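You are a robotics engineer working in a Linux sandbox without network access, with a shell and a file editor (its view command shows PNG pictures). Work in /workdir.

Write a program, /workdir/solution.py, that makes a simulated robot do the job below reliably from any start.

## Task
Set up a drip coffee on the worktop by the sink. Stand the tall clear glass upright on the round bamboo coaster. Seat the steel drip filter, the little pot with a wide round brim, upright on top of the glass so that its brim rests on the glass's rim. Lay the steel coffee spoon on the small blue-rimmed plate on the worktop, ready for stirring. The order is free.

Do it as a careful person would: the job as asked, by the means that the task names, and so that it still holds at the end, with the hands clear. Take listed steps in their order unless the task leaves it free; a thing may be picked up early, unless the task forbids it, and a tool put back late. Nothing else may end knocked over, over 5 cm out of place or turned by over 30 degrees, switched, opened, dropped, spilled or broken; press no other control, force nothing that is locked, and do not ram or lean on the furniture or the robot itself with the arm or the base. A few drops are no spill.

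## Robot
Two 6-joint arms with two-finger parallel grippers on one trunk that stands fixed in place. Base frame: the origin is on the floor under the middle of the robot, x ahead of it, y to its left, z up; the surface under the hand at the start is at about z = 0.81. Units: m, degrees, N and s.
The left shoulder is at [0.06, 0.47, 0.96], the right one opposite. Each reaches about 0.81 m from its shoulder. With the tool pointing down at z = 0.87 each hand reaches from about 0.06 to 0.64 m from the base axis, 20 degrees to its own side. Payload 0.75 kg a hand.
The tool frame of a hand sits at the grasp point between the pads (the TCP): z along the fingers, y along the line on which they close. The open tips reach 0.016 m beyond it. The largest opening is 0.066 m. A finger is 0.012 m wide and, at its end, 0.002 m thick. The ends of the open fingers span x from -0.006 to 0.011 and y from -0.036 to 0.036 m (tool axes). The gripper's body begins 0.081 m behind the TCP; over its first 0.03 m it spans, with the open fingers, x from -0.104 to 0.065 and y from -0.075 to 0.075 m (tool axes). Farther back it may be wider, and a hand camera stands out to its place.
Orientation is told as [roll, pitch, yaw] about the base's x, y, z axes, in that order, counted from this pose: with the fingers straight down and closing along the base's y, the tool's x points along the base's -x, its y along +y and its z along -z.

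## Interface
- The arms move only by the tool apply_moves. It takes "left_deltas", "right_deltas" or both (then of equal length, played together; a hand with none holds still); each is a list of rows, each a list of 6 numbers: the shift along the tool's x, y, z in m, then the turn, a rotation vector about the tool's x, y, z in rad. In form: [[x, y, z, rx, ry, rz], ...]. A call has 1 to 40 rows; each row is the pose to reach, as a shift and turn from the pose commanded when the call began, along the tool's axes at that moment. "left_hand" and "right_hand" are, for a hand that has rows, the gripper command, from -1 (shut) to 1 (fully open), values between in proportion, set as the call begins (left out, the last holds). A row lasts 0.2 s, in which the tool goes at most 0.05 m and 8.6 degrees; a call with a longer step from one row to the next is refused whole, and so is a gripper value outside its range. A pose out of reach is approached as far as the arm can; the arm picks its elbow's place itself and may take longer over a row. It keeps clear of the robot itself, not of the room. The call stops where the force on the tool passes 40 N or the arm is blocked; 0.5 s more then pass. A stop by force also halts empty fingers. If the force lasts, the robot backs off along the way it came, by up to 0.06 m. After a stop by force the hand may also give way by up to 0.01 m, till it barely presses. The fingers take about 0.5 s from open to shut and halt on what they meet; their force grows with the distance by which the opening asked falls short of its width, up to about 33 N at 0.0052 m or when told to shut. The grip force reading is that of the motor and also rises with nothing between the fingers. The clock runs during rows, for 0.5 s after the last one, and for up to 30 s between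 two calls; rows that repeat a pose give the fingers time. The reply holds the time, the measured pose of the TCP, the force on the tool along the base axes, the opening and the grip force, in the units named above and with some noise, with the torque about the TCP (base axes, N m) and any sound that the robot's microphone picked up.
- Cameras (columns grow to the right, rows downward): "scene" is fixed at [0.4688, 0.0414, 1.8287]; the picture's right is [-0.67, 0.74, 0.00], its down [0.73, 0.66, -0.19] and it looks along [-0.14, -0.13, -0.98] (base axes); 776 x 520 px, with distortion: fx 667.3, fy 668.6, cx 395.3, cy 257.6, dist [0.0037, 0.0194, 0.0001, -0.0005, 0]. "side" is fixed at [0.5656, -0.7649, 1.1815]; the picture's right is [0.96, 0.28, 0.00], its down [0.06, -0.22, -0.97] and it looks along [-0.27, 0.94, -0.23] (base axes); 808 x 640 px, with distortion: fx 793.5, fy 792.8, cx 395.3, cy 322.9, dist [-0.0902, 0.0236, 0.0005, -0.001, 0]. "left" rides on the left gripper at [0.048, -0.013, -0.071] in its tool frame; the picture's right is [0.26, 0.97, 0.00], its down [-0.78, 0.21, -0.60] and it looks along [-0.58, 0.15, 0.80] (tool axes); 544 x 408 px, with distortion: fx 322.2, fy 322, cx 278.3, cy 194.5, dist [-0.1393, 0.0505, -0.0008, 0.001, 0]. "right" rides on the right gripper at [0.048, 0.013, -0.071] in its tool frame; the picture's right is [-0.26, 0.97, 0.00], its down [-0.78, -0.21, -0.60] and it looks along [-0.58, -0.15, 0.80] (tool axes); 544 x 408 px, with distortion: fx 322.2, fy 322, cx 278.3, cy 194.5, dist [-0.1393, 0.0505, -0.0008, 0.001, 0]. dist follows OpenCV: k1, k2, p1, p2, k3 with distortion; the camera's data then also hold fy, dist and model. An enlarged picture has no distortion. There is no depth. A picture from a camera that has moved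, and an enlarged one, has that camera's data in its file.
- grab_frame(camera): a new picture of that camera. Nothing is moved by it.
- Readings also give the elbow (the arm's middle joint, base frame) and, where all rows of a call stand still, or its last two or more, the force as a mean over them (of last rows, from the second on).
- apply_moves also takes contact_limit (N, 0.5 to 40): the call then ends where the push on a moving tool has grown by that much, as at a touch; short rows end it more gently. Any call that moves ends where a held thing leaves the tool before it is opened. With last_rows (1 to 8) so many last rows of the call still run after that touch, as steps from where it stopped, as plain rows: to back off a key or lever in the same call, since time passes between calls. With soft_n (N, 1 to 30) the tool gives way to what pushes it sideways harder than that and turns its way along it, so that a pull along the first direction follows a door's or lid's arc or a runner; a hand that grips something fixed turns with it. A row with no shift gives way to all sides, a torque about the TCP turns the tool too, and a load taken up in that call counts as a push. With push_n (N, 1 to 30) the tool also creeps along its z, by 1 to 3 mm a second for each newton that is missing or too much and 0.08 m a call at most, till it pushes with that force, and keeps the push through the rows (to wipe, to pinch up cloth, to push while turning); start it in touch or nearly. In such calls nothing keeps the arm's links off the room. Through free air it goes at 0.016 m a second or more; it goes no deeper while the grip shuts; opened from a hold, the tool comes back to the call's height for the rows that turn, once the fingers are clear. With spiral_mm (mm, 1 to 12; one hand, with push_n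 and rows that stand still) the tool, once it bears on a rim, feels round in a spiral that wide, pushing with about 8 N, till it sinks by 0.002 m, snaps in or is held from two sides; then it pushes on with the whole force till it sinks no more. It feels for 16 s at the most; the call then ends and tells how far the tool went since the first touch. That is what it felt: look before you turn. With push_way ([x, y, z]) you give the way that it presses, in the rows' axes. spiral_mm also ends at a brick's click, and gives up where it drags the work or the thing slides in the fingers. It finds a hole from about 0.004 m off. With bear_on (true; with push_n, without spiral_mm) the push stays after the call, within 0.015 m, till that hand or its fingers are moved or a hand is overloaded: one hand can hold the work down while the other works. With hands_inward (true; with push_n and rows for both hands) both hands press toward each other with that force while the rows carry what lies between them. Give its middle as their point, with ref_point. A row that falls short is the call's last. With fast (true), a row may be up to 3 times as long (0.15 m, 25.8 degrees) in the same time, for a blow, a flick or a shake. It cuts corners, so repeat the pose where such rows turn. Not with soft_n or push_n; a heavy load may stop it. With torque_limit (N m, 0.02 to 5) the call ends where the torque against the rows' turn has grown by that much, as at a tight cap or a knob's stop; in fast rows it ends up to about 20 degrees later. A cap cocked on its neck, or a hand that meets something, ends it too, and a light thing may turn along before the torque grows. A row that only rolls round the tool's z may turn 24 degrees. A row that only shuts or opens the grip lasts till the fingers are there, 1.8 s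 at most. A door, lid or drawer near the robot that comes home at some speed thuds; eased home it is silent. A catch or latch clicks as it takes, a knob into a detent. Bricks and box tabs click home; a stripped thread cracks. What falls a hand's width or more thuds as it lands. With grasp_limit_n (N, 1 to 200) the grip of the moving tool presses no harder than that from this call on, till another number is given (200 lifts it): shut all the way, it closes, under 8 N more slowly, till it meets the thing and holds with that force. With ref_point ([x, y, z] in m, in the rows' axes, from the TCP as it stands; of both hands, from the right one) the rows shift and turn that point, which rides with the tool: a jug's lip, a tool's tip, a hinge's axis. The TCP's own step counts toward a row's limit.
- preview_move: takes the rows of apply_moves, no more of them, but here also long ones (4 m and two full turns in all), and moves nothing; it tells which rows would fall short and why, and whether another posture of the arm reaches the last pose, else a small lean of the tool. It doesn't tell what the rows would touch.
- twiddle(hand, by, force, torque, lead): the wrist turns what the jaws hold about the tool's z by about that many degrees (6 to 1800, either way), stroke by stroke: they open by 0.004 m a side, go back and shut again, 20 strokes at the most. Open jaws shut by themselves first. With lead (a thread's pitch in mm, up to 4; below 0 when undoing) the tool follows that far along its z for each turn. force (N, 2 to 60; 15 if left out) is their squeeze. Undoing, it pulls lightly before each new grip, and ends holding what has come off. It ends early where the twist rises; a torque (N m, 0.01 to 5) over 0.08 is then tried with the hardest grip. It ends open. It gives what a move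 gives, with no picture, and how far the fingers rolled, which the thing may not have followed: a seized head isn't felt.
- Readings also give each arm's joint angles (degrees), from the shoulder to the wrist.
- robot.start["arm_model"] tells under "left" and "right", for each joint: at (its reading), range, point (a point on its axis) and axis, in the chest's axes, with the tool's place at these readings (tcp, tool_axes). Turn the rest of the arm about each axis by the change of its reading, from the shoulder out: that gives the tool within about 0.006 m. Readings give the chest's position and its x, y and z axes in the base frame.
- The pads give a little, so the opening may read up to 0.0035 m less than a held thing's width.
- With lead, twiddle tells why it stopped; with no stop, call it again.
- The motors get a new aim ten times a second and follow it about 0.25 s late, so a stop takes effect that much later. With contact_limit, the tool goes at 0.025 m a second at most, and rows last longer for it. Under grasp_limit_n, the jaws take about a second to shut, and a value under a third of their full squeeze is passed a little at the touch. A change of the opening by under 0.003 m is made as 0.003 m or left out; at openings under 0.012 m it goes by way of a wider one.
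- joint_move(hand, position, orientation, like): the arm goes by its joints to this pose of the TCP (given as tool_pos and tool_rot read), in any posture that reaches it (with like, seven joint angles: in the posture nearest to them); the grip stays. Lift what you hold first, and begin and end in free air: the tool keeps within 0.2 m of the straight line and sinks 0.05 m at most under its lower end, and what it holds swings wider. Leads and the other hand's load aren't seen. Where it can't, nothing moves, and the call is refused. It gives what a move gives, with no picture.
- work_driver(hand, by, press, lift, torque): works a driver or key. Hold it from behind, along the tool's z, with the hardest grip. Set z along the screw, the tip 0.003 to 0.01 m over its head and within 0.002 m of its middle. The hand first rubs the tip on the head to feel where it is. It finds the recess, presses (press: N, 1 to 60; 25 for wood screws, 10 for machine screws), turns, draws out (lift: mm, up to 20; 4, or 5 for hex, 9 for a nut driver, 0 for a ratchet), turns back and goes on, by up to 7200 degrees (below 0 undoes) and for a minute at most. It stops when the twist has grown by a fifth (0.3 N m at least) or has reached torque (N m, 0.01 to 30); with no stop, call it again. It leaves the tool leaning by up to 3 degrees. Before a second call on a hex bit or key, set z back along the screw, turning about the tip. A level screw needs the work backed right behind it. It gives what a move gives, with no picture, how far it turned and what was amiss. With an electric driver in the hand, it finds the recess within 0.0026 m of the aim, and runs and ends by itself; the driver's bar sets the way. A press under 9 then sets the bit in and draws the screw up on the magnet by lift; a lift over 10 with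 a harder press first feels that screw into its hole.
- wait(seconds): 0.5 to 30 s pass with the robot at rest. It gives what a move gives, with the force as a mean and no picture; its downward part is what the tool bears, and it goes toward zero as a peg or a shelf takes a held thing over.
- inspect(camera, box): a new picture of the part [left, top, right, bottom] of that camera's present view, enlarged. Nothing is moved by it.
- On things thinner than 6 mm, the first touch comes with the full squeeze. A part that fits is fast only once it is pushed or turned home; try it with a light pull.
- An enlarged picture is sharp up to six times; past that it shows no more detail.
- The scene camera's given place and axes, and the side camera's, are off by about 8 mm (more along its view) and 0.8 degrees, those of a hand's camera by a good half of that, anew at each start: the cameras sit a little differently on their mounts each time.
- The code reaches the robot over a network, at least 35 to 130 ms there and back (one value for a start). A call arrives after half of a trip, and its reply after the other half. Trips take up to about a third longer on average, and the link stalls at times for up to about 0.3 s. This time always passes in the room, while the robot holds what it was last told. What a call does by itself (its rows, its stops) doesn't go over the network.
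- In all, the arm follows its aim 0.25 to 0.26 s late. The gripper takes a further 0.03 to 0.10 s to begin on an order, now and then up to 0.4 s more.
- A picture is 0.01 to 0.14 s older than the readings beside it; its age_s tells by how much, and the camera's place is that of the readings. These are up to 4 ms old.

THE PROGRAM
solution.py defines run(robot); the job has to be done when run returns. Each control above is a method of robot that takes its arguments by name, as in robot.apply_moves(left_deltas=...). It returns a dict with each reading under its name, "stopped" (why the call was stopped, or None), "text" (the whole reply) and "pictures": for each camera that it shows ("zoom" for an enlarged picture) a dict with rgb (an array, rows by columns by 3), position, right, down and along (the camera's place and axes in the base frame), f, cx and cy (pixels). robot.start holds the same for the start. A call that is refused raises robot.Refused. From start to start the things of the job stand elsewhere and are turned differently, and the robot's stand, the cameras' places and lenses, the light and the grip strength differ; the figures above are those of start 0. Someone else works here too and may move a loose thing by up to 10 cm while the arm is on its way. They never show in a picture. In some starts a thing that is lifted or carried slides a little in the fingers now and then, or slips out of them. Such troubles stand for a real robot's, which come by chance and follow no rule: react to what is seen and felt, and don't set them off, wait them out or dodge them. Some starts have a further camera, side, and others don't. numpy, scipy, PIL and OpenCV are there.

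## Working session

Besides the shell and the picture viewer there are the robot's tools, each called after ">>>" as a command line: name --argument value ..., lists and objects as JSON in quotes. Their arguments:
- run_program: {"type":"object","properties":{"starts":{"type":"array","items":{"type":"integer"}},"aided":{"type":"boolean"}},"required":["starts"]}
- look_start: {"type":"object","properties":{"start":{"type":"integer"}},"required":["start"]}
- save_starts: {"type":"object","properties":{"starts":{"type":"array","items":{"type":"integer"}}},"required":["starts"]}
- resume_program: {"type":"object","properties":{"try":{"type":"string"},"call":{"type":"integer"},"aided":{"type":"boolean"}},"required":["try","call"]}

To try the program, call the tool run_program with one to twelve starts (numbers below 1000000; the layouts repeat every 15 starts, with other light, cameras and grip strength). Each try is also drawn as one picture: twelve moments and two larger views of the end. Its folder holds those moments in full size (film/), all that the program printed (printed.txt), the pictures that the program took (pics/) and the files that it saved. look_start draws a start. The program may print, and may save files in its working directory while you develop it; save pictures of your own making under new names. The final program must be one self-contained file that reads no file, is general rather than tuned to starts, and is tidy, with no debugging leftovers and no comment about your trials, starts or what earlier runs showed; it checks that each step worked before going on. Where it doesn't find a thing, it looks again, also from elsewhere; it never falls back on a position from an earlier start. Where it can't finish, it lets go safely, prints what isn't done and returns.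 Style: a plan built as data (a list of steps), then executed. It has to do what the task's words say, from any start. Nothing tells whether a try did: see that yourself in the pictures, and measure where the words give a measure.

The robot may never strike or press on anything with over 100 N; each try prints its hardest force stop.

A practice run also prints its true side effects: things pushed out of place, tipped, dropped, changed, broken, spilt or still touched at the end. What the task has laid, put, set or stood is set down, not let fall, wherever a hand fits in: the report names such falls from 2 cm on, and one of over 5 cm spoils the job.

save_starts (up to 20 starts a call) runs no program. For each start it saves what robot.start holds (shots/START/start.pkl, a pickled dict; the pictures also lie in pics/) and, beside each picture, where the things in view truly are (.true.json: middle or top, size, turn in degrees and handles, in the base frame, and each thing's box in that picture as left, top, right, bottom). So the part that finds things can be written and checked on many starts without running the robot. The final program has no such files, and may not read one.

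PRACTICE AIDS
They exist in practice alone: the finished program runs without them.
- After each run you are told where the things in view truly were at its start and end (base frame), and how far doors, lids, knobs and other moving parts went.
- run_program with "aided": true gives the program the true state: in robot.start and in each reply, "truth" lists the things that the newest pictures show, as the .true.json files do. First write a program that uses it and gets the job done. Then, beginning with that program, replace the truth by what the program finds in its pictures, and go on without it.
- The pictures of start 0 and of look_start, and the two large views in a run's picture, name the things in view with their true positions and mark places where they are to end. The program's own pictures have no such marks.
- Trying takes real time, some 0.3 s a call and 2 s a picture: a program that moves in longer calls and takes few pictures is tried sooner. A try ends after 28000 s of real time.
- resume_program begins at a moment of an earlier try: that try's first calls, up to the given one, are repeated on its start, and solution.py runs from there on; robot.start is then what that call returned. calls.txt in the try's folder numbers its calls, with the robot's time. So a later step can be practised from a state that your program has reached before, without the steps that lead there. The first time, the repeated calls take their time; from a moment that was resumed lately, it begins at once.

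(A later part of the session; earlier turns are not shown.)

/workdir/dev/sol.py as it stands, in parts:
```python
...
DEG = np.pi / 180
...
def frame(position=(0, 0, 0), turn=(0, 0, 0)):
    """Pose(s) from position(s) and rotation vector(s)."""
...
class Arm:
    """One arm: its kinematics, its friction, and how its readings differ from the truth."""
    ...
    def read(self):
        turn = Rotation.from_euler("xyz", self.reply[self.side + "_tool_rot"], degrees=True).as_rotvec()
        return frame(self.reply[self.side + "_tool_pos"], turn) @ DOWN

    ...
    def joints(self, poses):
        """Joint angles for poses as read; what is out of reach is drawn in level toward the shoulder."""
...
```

View /workdir/v/a.jpg

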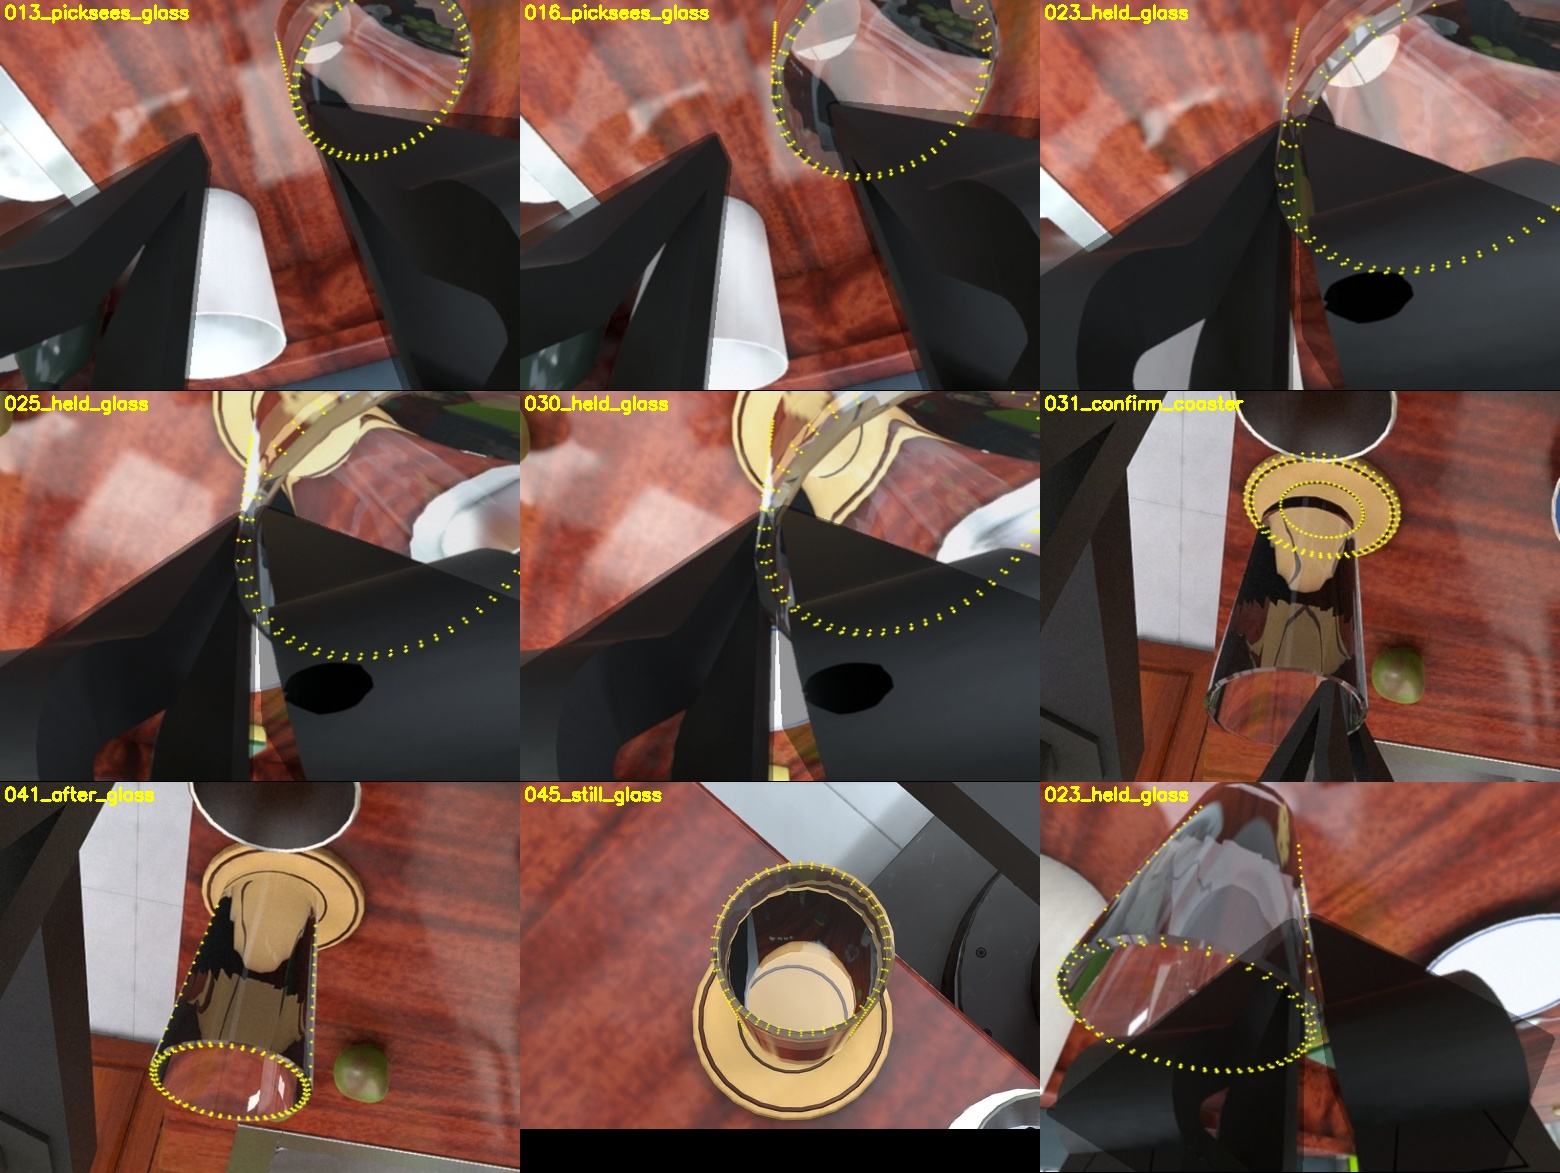

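```bash
cd /workdir/runs; python3 - <<'E'
import pickle,numpy as np,cv2,sys
log=pickle.load(open('008_start1/log.pkl','rb'))
for i in range(19,34):
    n,k,r=log[i]
    t=[t for t in r.get('truth',[]) if t['name']=='tall glass']
    print(i,n,r['right_opening'],r['right_finger_force'],r['right_tool_pos'],[(x['centre'],x['tilt']) for x in t])
print(log[24][2]['text'])
ims=[log[i][2]['pictures']['right']['rgb'][...,::-1] for i in (18,23,26)]
cv2.imwrite('/workdir/v/a.jpg',np.hstack(ims))
E
cat > /workdir/dev/fric.py <<'E'
import sys,pickle,glob,numpy as np
sys.path.insert(0,'/workdir/dev')
import sol
from sol import *
np.set_printoptions(suppress=True,linewidth=200,precision=2)
class R: pass
def series(run,side):
    log=pickle.load(open(f'/workdir/runs/{run}/log.pkl','rb'))
    r=R(); r.start=log[0][2]
    arm=Arm(r,side); cmd=arm.command; q0=arm.joints(arm.read()); out=[]
    for i,(n,k,rep) in enumerate(log):
        if n!='apply_moves' or side+'_deltas' not in k: continue
        rows=np.array(k[side+'_deltas']); cmds=cmd@frame(rows[:,:3],rows[:,3:])
        arm.reply=rep; q=arm.joints(arm.read()); qc=arm.joints(np.concatenate([cmd[None],cmds]))
        out.append(dict(i=i,q0=q0,q=q,qc=qc,F=rep[side+'_ft_force'],open=rep[side+'_opening'],stop=rep['stopped'],J=rep[side+'_joint angles']))
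        cmd=cmds[-1]; q0=q
        if rep['stopped']: cmd=arm.read()
    return out,arm
if __name__=='__main__':
    out,arm=series(sys.argv[1],sys.argv[2])
    print(arm.upper,arm.fore,arm.hand)
    for o in out[:int(sys.argv[3])]:
        print('%3d'%o['i'],'q',np.round(o['q']/DEG).astype(int),'dq',' '.join('%6.2f'%v for v in (o['q']-o['q0'])/DEG),'| e',' '.join('%5.2f'%v for v in (o['q']-o['qc'][-1])/DEG),'F %.0f'%np.linalg.norm(o['F']),o['open'])
E
python3 /workdir/dev/fric.py 008_start0 right 26;python3 /workdir/dev/fric.py 008_start0 left 26; python3 /workdir/dev/fric.py 008_start1 right 12
```

```text
19 apply_moves 0.0339 0.1 [0.564, -0.139, 0.914] [([0.59, -0.158, 0.868], 0)]
20 apply_moves 0.0339 0.1 [0.5625, -0.1406, 0.9085] [([0.59, -0.158, 0.868], 0)]
21 apply_moves 0.0051 32.9 [0.562, -0.1412, 0.9066] [([0.589, -0.157, 0.868], 1)]
22 apply_moves 0.005 32.8 [0.5619, -0.141, 0.9219] [([0.589, -0.157, 0.884], 1)]
0.30582509707347433 0.2999643645501912 0.1998098596165865
  2 q [-17 -11  95   0  96 -17] dq -66.41 -26.07  23.29  -0.31   2.03 -66.33 | e  0.34  1.47 -0.20 -0.26  0.18  0.29 F 15 0.0659
 12 q [24 50 37  3 88 24] dq  40.89  61.04 -57.85   3.01  -8.32  41.07 | e -0.16  2.67  0.75 -0.10 -0.13 -0.01 F 34 0.034
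 14 q [26 53 34  1 86 26] dq   1.63   3.08  -3.19  -1.48  -1.68   1.94 | e -0.09  0.27  1.54 -0.08 -0.17 -0.08 F 28 0.034
 15 q [26 54 34  1 86 26] dq  -0.13   0.76   0.32  -0.11   0.00  -0.18 | e  0.19  0.23  0.84 -0.18 -0.21  0.27 F 8 0.034
 17 q [26 56 38  1 80 26] dq   0.25   2.69   3.28  -0.25  -6.06  -0.14 | e -0.08  0.76 -0.36 -0.35  0.55  0.20 F 10 0.034
 18 q [26 56 39  1 79 26] dq  -0.18  -0.11   1.72   0.35  -1.12   0.07 | e  0.15  2.78  0.15 -0.36  0.20 -0.10 F 31 0.034
 19 q [26 56 39  1 79 26] dq   0.17  -0.15  -0.47  -0.33   0.43   0.12 | e -0.14  3.05  1.09 -0.29 -0.17  0.01 F 7 0.034
 20 q [26 56 39  1 79 26] dq  -0.00  -0.29  -0.16   0.00  -0.22  -0.03 | e  0.25  3.04  0.97 -0.63  0.13  0.40 F 7 0.034
 21 q [26 56 39  1 79 26] dq  -0.03  -0.04  -0.12   0.05   0.03  -0.04 | e  0.23  3.00  0.85 -0.58  0.16  0.36 F 1 0.0044
 22 q [26 56 36  1 82 26] dq  -0.11  -0.04  -2.41   0.28   3.43  -0.14 | e  0.17  3.26  1.56 -0.42 -0.55  0.24 F 12 0.0044
 24 q [51 29 79  2 67  1] dq  25.54 -27.11  42.40   1.18 -15.21 -25.37 | e -0.20  2.96  0.00 -0.35  0.26  0.16 F 20 0.0044
 28 q [50 32 76  5 72 -1] dq  -1.13   3.05  -3.20   2.27   4.89  -1.33 | e  0.00  0.38  1.44 -0.20 -0.47  0.06 F 20 0.0044
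 29 q [50 33 74  5 73 -1] dq   0.21   1.27  -1.14  -0.22   0.86   0.25 | e -0.27  0.67  0.84 -0.08  0.10 -0.09 F 20 0.0044
 32 q [51 30 82  3 64 -1] dq   0.27  -2.97   7.38  -1.08  -8.47  -0.69 | e  0.01  2.39 -0.19  0.27  0.63 -0.15 F 18 0.0044
 33 q [50 30 82  3 64 -1] dq  -0.31  -0.22   0.39  -0.12  -0.59   0.31 | e  0.32  2.29  0.07  0.50  0.13 -0.50 F 19 0.0044
 36 q [ 45  24  91  15  57 -12] dq  -5.55  -5.45   8.38  11.24  -6.50 -10.89 | e  0.22  2.73  0.06 -0.80  0.38  0.48 F 20 0.0044
 37 q [ 45  24  91  16  57 -13] dq  -0.06  -0.41   0.22   1.63  -0.36  -1.28 | e -0.29  2.76  0.28 -0.27  0.26 -0.13 F 17 0.0044
 38 q [ 45  24  91  16  56 -13] dq   0.22  -0.04   0.51  -0.27  -0.94   0.48 | e -0.24  0.68  0.42 -0.00  0.23 -0.22 F 7 0.0044
 39 q [ 45  24  91  16  56 -13] dq  -0.01  -0.01  -0.00   0.22   0.03  -0.03 | e -0.25  0.68  0.42  0.22  0.25 -0.25 F 5 0.0337
 40 q [ 43  18  87  15  66 -12] dq  -2.05  -5.87  -4.43  -1.25  10.11   1.07 | e  0.31  2.40  0.70 -0.27  0.23  0.13 F 10 0.0337
 43 q [-12 -12  96  -1  94 -12] dq -54.90 -29.89   9.09 -16.25  27.28  -0.72 | e  0.48  1.30 -0.23 -0.28 -0.01  0.49 F 14 0.0659
 63 q [ 24  21  72   7  80 -53] dq  36.37  33.14 -23.79   8.72 -13.08 -40.33 | e -0.07  0.39 -0.21 -0.43  0.61  0.40 F 8 0.0659
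 80 q [-12 -11  95  -1  95 -12] dq -36.57 -32.38  23.11  -8.25  14.64  40.23 | e  0.64  1.37 -0.33 -0.29  0.26  0.32 F 15 0.0659
 94 q [ 40  29  54 -12  84  40] dq  52.25  40.44 -41.18 -10.63 -10.59  52.17 | e -0.03  0.49  0.83 -0.05  0.12  0.09 F 8 0.0659
 96 q [ 45  53  12 -14 103  40] dq   4.81  24.22 -41.90  -1.95  18.56   0.38 | e -0.17  0.71  0.74  0.16  0.03 -0.43 F 32 0.0659
 98 q [ 57  54  11 -16 105  52] dq  11.76   0.79  -0.74  -2.61   2.39  11.38 | e -0.20  1.77  0.00 -0.00 -0.12 -0.32 F 2 0.0659
0.30588190531641457 0.3000321982721188 0.19981864277389136
  1 q [ 17 -12  95   0  96  17] dq  76.69 -34.45  33.86   0.09  -0.95  76.59 | e -0.34  1.14 -0.15  0.28  0.29 -0.31 F 14 0.0659
 26 q [-47  14  81  -8  78  46] dq -63.32  25.11 -13.77  -8.41 -17.40  29.54 | e  0.00  0.31 -0.22  0.39  0.71 -0.67 F 9 0.0659
 42 q [20 -9 93  0 96 22] dq  66.49 -22.74  11.89   7.93  17.49 -24.03 | e -0.35  1.19 -0.12  0.19 -0.07 -0.04 F 14 0.0659
 49 q [-37  21 105   0  35  -4] dq -57.33  29.96  11.57   0.77 -60.45 -26.09 | e  0.07  0.07  0.26 -0.05  0.20  0.24 F 8 0.034
 51 q [-37  26 104   3  31  -7] dq   0.31   5.08  -0.89   2.43  -4.69  -2.84 | e -0.15  0.04  1.25  0.81  0.18 -0.96 F 14 0.034
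 52 q [-37  26 103   2  31  -5] dq  -0.40   0.30  -0.57  -0.85   0.13   1.40 | e -0.10  0.31  0.77  1.01  0.29 -1.07 F 14 0.034
 53 q [-37  26 104   2  31  -5] dq   0.41  -0.00   0.19  -0.37   0.09  -0.05 | e -0.32  2.18 -0.42  0.65  0.50 -0.63 F 16 0.034
 55 q [-37  29 103   2  27  -5] dq   0.24   3.36  -0.30   0.25  -3.26  -0.03 | e -0.07  0.22  0.84  0.04  0.51 -0.24 F 15 0.034
 56 q [-37  30 103   3  27  -6] dq  -0.39   0.34  -0.26   0.60  -0.16  -0.43 | e  0.13  0.19  0.94  0.22  0.37 -0.28 F 15 0.034
 57 q [-37  31 103   2  27  -6] dq   0.24   0.78  -0.37  -0.20  -0.12   0.11 | e -0.12  0.26  0.85  0.38  0.61 -0.20 F 14 0.034
 58 q [-37  31 103   2  27  -5] dq   0.24  -0.01  -0.02  -0.54  -0.39   0.70 | e  0.11  0.25  0.83 -0.16  0.21  0.50 F 9 0.0048
 59 q [-37  28 102   2  31  -5] dq  -0.31  -2.18  -0.92   0.29   3.92  -0.50 | e  0.14  2.22  0.78  0.18  0.28 -0.28 F 10 0.0048
 61 q [-46  64  34  -2  63   6] dq  -8.88  35.14 -68.29  -4.31  32.32  11.39 | e  0.13  0.09  1.99  0.41 -0.50 -0.54 F 23 0.0048
 65 q [-46  65  32  -3  62   7] dq   0.17   1.92  -1.36  -0.41  -1.02   1.03 | e -0.18  0.39  1.50  0.54  0.18 -0.47 F 32 0.0048
 68 q [-46  66  33  -3  61   7] dq  -0.39   0.13   0.71  -0.19  -1.02  -0.33 | e  0.21 -0.04  1.21  0.10 -0.37  0.09 F 8 0.0048
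 69 q [-46  66  32  -3  62   7] dq  -0.01   0.84  -1.18   0.00   1.14  -0.03 | e  0.25  0.38  1.54 -0.14 -0.21  0.32 F 34 0.0048
 70 q [-46  66  32  -2  61   6] dq  -0.19  -0.08   0.69   0.61  -1.08  -0.82 | e  0.11  2.32  0.76  0.24 -0.24 -0.26 F 34 0.0048
 71 q [-46  66  33  -3  62   7] dq   0.18  -0.20   0.17  -0.35   0.57   0.90 | e -0.19  2.46  1.95  0.46 -0.59 -0.24 F 7 0.0048
 74 q [-46  66  32  -3  62   7] dq  -0.15   0.09  -0.91  -0.36   0.66  -0.09 | e  0.35  2.56  1.79 -0.16 -0.19  0.54 F 8 0.0048
 75 q [-47  66  32  -2  61   6] dq  -0.26  -0.13   0.70   0.56  -1.44  -0.76 | e  0.29  0.64  0.86 -0.01  0.08  0.21 F 15 0.0048
 76 q [-47  66  32  -2  61   6] dq  -0.03   0.04   0.03   0.06   0.32  -0.05 | e  0.26  0.68  0.89  0.05  0.40  0.15 F 25 0.0337
 77 q [-47  58  38  -2  64   5] dq  -0.05  -8.46   5.54   0.01   2.92  -0.53 | e -0.14  3.09  0.14 -0.17  0.03  0.01 F 24 0.0337
 79 q [ 20 -10  92   1  96  22] dq  66.26 -67.57  54.52   2.92  31.59  16.49 | e -0.43  1.34 -0.40  0.46  0.20 -0.45 F 14 0.0659
 87 q [-36  25  60   9  82 -34] dq -55.70  34.54 -32.24   8.06 -14.03 -56.14 | e  0.16  0.24  0.99 -0.23  0.19 -0.05 F 15 0.0659
 89 q [-42  53  13  11 102 -36] dq  -6.37  27.93 -47.32   2.10  20.39  -2.03 | e  0.16  0.16  1.49 -0.09 -0.17  0.26 F 31 0.0659
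 91 q [-54  45  27  13  97 -49] dq -11.66  -7.46  14.54   1.88  -4.66 -12.21 | e  0.22  2.56  0.51 -0.38  0.00  0.02 F 37 0.0659
0.3059012422335025 0.3000273487534095 0.19973547506639877
  2 q [-18 -11  95   0  96 -18] dq  25.98 -25.41  28.28   0.14  -4.93  25.77 | e -0.92  1.89 -0.42  0.29  0.66 -0.98 F 14 0.0659
 12 q [ 33  47  42   3  76 -28] dq  50.72  58.30 -53.31   2.52 -19.72 -10.43 | e -0.11  2.96 -0.41  0.29  0.58 -0.16 F 33 0.0339
 14 q [ 32  52  37   1  77 -31] dq  -0.65   4.78  -4.97  -1.53   1.02  -2.37 | e  0.08  0.55  0.48  0.56  0.37  0.09 F 24 0.0339
 15 q [ 33  53  37   1  77 -31] dq   0.28   0.83  -0.14  -0.16  -0.57  -0.12 | e -0.14  0.57  0.33  0.47  0.47  0.23 F 30 0.0339
 16 q [ 33  53  37   1  77 -31] dq  -0.09   0.01   0.65   0.06   0.77  -0.04 | e  0.24  0.60 -0.06  0.23  0.46  0.33 F 16 0.0339
 17 q [ 32  53  37   1  76 -31] dq  -0.10   0.07  -0.27   0.04  -0.97  -0.10 | e  0.18  0.70  1.08  0.24  0.37  0.33 F 24 0.0339
 19 q [ 33  57  37   1  72 -31] dq   0.42   3.64   0.02   0.06  -4.06   0.27 | e -0.12  0.34  0.82  0.59  0.31 -0.03 F 24 0.0339
 20 q [ 33  57  38   1  72 -31] dq   0.01   0.19   0.59  -0.19  -0.08  -0.02 | e -0.08  0.17  0.26  0.55 -0.27 -0.11 F 7 0.0339
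 21 q [ 33  57  37   1  73 -30] dq  -0.01   0.27  -0.21  -0.05   0.38   0.07 | e -0.08  0.44  0.05  0.50  0.10 -0.05 F 14 0.0051
 22 q [ 33  57  34   1  76 -30] dq   0.08   0.27  -3.50  -0.20   3.71   0.13 | e  0.04  2.42  1.08  0.07  0.10 -0.06 F 17 0.005
 24 q [ 34  57  28   1  85 -30] dq   0.64  -0.73  -6.07  -0.07   8.23   0.71 | e -27.83 36.94 -55.34  4.10 21.61 -19.19 F 32 0.0042
 25 q [ 34  57  32   0  78 -30] dq  -0.12   0.65   4.22  -0.40  -6.68  -0.66 | e  0.65 -1.28 -0.07 -0.12 -0.29  0.10 F 32 0.0042Traceback (most recent call last):
  File "<stdin>", line 6, in <module>
KeyError: 'right_opening'
```

View /workdir/v/a.jpg

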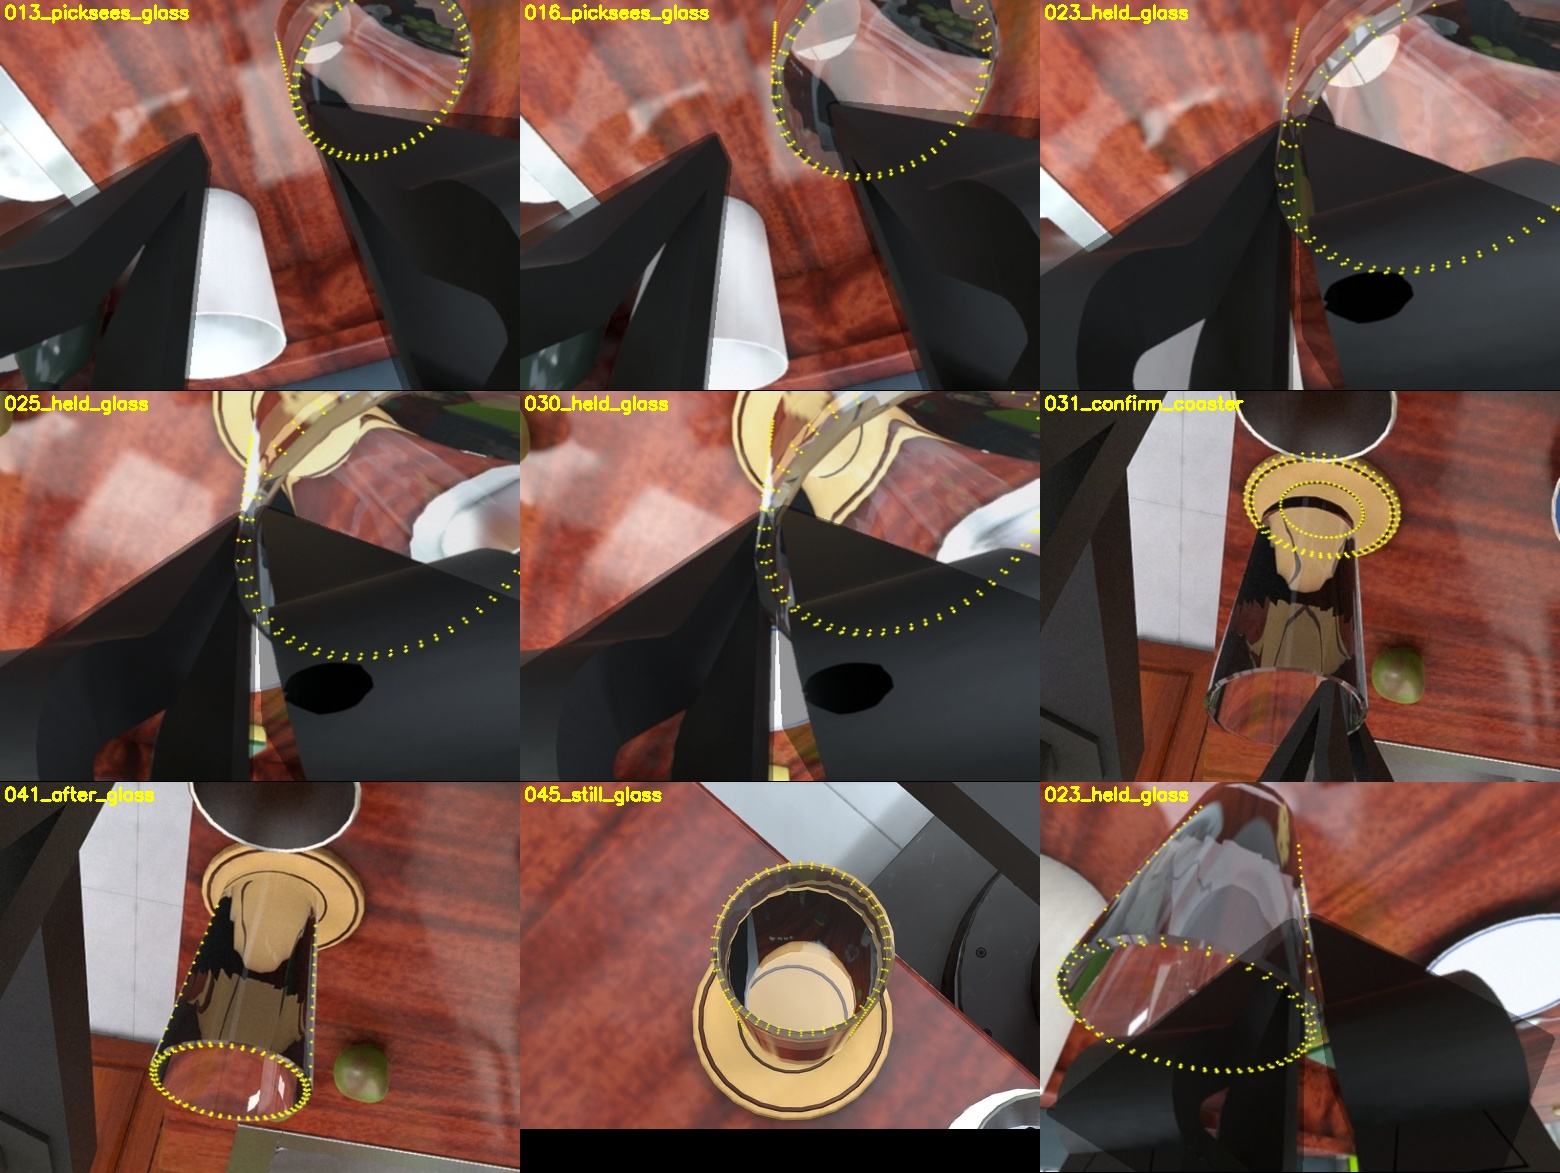

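```bash
cd /workdir/runs; python3 - <<'E'
import pickle,numpy as np,cv2,sys
log=pickle.load(open('008_start1/log.pkl','rb'))
for i in range(21,34):
    n,k,r=log[i]
    t=[t for t in r.get('truth',[]) if t['name']=='tall glass']
    print(i,n,r.get('right_opening'),r.get('right_finger_force'),r.get('right_tool_pos'),[(x['centre'],x['tilt']) for x in t])
print([l for l in log[24][2]['text'].split('\n') if not l.startswith(('left','truth','chest'))])
print(log[23][2].keys())
ims=[log[i][2]['pictures']['right']['rgb'][...,::-1] for i in (23,26)]
cv2.imwrite('/workdir/v/c.jpg',np.hstack(ims))
print(np.round(np.array(log[24][1]['right_deltas'])[:16]*[1000,1000,1000,57.3,57.3,57.3],1))
E
```

```text
21 apply_moves 0.0051 32.9 [0.562, -0.1412, 0.9066] [([0.589, -0.157, 0.868], 1)]
22 apply_moves 0.005 32.8 [0.5619, -0.141, 0.9219] [([0.589, -0.157, 0.884], 1)]
23 grab_frame None None None [([0.589, -0.157, 0.884], 1)]
24 apply_moves 0.0042 33.0 [0.5514, -0.1401, 0.9598] [([0.572, -0.156, 0.89], 7)]
25 apply_moves 0.0042 33.0 [0.5607, -0.1371, 0.9327] [([0.588, -0.156, 0.868], 0)]
26 grab_frame None None None [([0.588, -0.156, 0.868], 0)]
27 apply_moves 0.0035 32.8 [0.509, -0.1837, 0.9336] [([0.552, -0.188, 0.873], 33)]
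28 apply_moves 0.0032 32.7 [0.5085, -0.1842, 0.9339] [([0.551, -0.19, 0.873], 34)]
29 apply_moves 0.003 32.6 [0.5095, -0.1835, 0.9348] [([0.551, -0.19, 0.873], 33)]
30 apply_moves 0.0027 32.8 [0.5083, -0.1845, 0.9362] [([0.548, -0.187, 0.874], 31)]
31 apply_moves 0.0027 32.9 [0.5084, -0.1812, 0.9388] [([0.548, -0.186, 0.874], 31)]
32 apply_moves 0.0336 0.1 [0.5088, -0.1812, 0.9338] [([0.542, -0.183, 0.873], 33)]
33 apply_moves 0.0338 0.1 [0.4913, -0.1894, 0.9886] [([0.51, -0.223, 0.842], 85)]
['clock: 38.6', 'right_tool_pos: [0.5514, -0.1401, 0.9598]', 'right_tool_rot: [-4.8, -9.7, 63.7]', 'right_ft_force: [-26.0, -17.0, -9.0]', 'right_moment: [0.11, -0.25, -0.05]', 'right_opening: 0.0042', 'right_finger_force: 33.0', 'right_joint angles: [33.7, 45.6, 0.0, 38.9, 0.6, 84.7, -29.7]', 'right_elbow: [0.2729, -0.3278, 1.127]', "right joints allow a turn about the tool's z of: [200.0, -140.0]", 'stops so far: 1, the hardest at 40 N', 'stopped in row 12 (right hand): the force on the tool passed its limit at 40 N (the readings are from after the stop); the commanded pose is now the measured one']
dict_keys(['stopped', 'text', 'taken', 'truth', 'pictures'])
[[  3.4   1.9  12.5  -0.8   1.5   0. ]
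 [  2.7   0.8   8.4  -0.6   1.6  -0. ]
 [  1.6   0.3   3.6  -0.6   1.7  -0. ]
 [  0.3  -0.3  -1.5  -0.6   1.8  -0. ]
 [ -1.2  -1.   -7.3  -0.6   1.9  -0. ]
 [ -2.8  -1.8 -14.   -0.6   2.   -0. ]
 [ -4.5  -2.6 -20.6  -0.6   2.1  -0. ]
 [ -5.7  -2.3 -27.1  -0.7   2.3  -0.1]
 [ -6.3   2.4 -39.8  -0.2   1.2  -0.3]
 [ -4.3   8.9 -40.8  -0.2   1.2  -0.5]
 [ -2.   17.9 -42.4  -0.3   1.2  -0.8]
 [  1.   28.9 -44.2  -0.5   1.1  -1.2]
 [  4.6  42.3 -46.4  -0.6   1.   -1.7]
 [  8.9  58.4 -49.1  -0.8   0.9  -2.2]
 [ 13.9  77.1 -52.3  -1.1   0.8  -2.9]
 [ 19.5  98.4 -55.9  -1.4   0.7  -3.6]]
```

View /workdir/v/c.jpg

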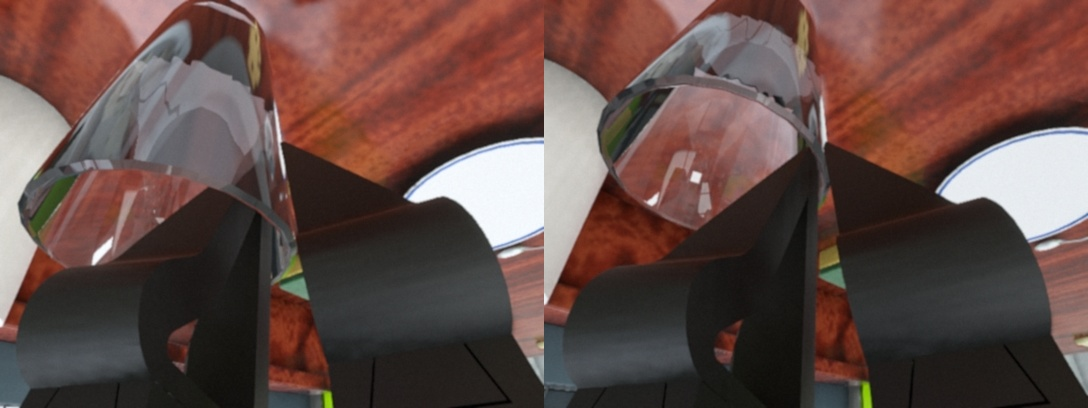

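```bash
cd /workdir/dev; cat > fric2.py <<'E'
from fric import *
import matplotlib
E
cat > fric2.py <<'E'
from fric import *
runs=sys.argv[1:]
rows=[]
for run in runs:
  for side in ('left','right'):
    out,arm=series(run,side)
    for o in out:
        if o['stop'] or o['open']<0.02: continue
        q=o['q']; e=(q-o['qc'][-1])/DEG; dq=(q-o['q0'])/DEG
        qc=o['qc']/DEG
        l3=arm.fore*np.sin(q[1]+q[2]); l1=arm.upper*np.sin(q[1]); l5=arm.hand*np.sin(q[1]+q[2]+q[4])
        for j in range(6):
            d=np.diff(qc[:,j]); d=d[np.abs(d)>0.02]
            if len(d)==0 or abs(dq[j])<0.3: continue
            s=np.sign(dq[j])
            if len(d)>3 and not (np.sign(d[-6:])==s).all(): continue
            rows.append((runs.index(run),side=='right',j,s,e[j],l1,l3,l5,abs(dq[j]),q[j]/DEG))
R_=np.array(rows,float)
for j in range(6):
    for s in (1,-1):
        m=R_[(R_[:,2]==j)&(R_[:,3]==s)]
        X=np.c_[np.ones(len(m)),m[:,5]+m[:,6]] if j==1 else np.c_[np.ones(len(m)),m[:,6]+0.4*m[:,7]] if j==2 else np.c_[np.ones(len(m)),m[:,7]] if j==4 else np.ones((len(m),1))
        c=least_squares(lambda c:X@c-m[:,4],np.zeros(X.shape[1]),loss='soft_l1',f_scale=0.15).x
        res=m[:,4]-X@c
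        print('J',j+1,'dir',s,len(m),c,'mad %.2f'%(1.48*np.median(np.abs(res))),'by run/arm',[ '%.2f'%np.median(res[(m[:,0]==r)&(m[:,1]==a)]) for r in range(len(runs)) for a in (0,1) if ((m[:,0]==r)&(m[:,1]==a)).sum()>1], 'small/large',['%.2f'%np.median(res[k]) for k in (m[:,8]<3,(m[:,8]>=3)&(m[:,8]<20),m[:,8]>=20) if k.sum()])
E
ls ../runs; python3 fric2.py 007_start0 008_start0 008_start1
```

```text
002_start0
003_start0
003_start3
006_start2
007_start0
008_start0
008_start1
J 1 dir 1 59 [-0.16] mad 0.14 by run/arm ['-0.10', '0.09', '-0.19', '0.06', '-0.76', '0.04'] small/large ['0.08', '0.05', '-0.03']
J 1 dir -1 62 [0.15] mad 0.17 by run/arm ['0.03', '0.01', '-0.02', '0.48', '-0.97'] small/large ['0.01', '-0.02', '0.02']
J 2 dir 1 59 [-0.69  2.56] mad 0.23 by run/arm ['-0.00', '0.06', '-0.03', '0.08', '-0.28'] small/large ['0.02', '-0.04', '0.02']
J 2 dir -1 57 [0.04 4.93] mad 0.38 by run/arm ['0.06', '0.15', '-0.08', '0.25', '0.27', '-0.63'] small/large ['-0.14', '0.06', '-0.02']
J 3 dir 1 62 [-0.01 -0.38] mad 0.40 by run/arm ['-0.14', '0.08', '0.01', '-0.23', '-0.25', '0.39'] small/large ['0.18', '0.20', '-0.10']
J 3 dir -1 43 [ 1.03 -0.91] mad 0.39 by run/arm ['-0.10', '-0.03', '0.09', '-0.03'] small/large ['-0.03', '-0.04', '-0.03']
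J 4 dir 1 56 [-0.08] mad 0.44 by run/arm ['0.29', '-0.08', '-0.03', '-0.38', '0.95'] small/large ['0.03', '-0.11']
J 4 dir -1 56 [0.13] mad 0.36 by run/arm ['0.13', '-0.25', '0.33', '-0.14', '0.58'] small/large ['-0.10', '0.19', '-0.31']
J 5 dir 1 54 [-0.06  5.89] mad 0.33 by run/arm ['0.06', '0.12', '-0.07', '0.15', '-0.86'] small/large ['0.13', '0.01', '-0.37']
J 5 dir -1 78 [0.36 1.11] mad 0.33 by run/arm ['0.25', '-0.09', '-0.06', '0.17', '0.14', '-0.07'] small/large ['-0.04', '0.10', '-0.10']
J 6 dir 1 57 [-0.25] mad 0.30 by run/arm ['0.05', '0.25', '-0.20', '0.08', '-0.71', '-0.39'] small/large ['0.15', '-0.11', '-0.01']
J 6 dir -1 60 [0.04] mad 0.35 by run/arm ['-0.24', '0.10', '-0.02', '0.51', '-0.74'] small/large ['0.04', '-0.15', '0.03']
```

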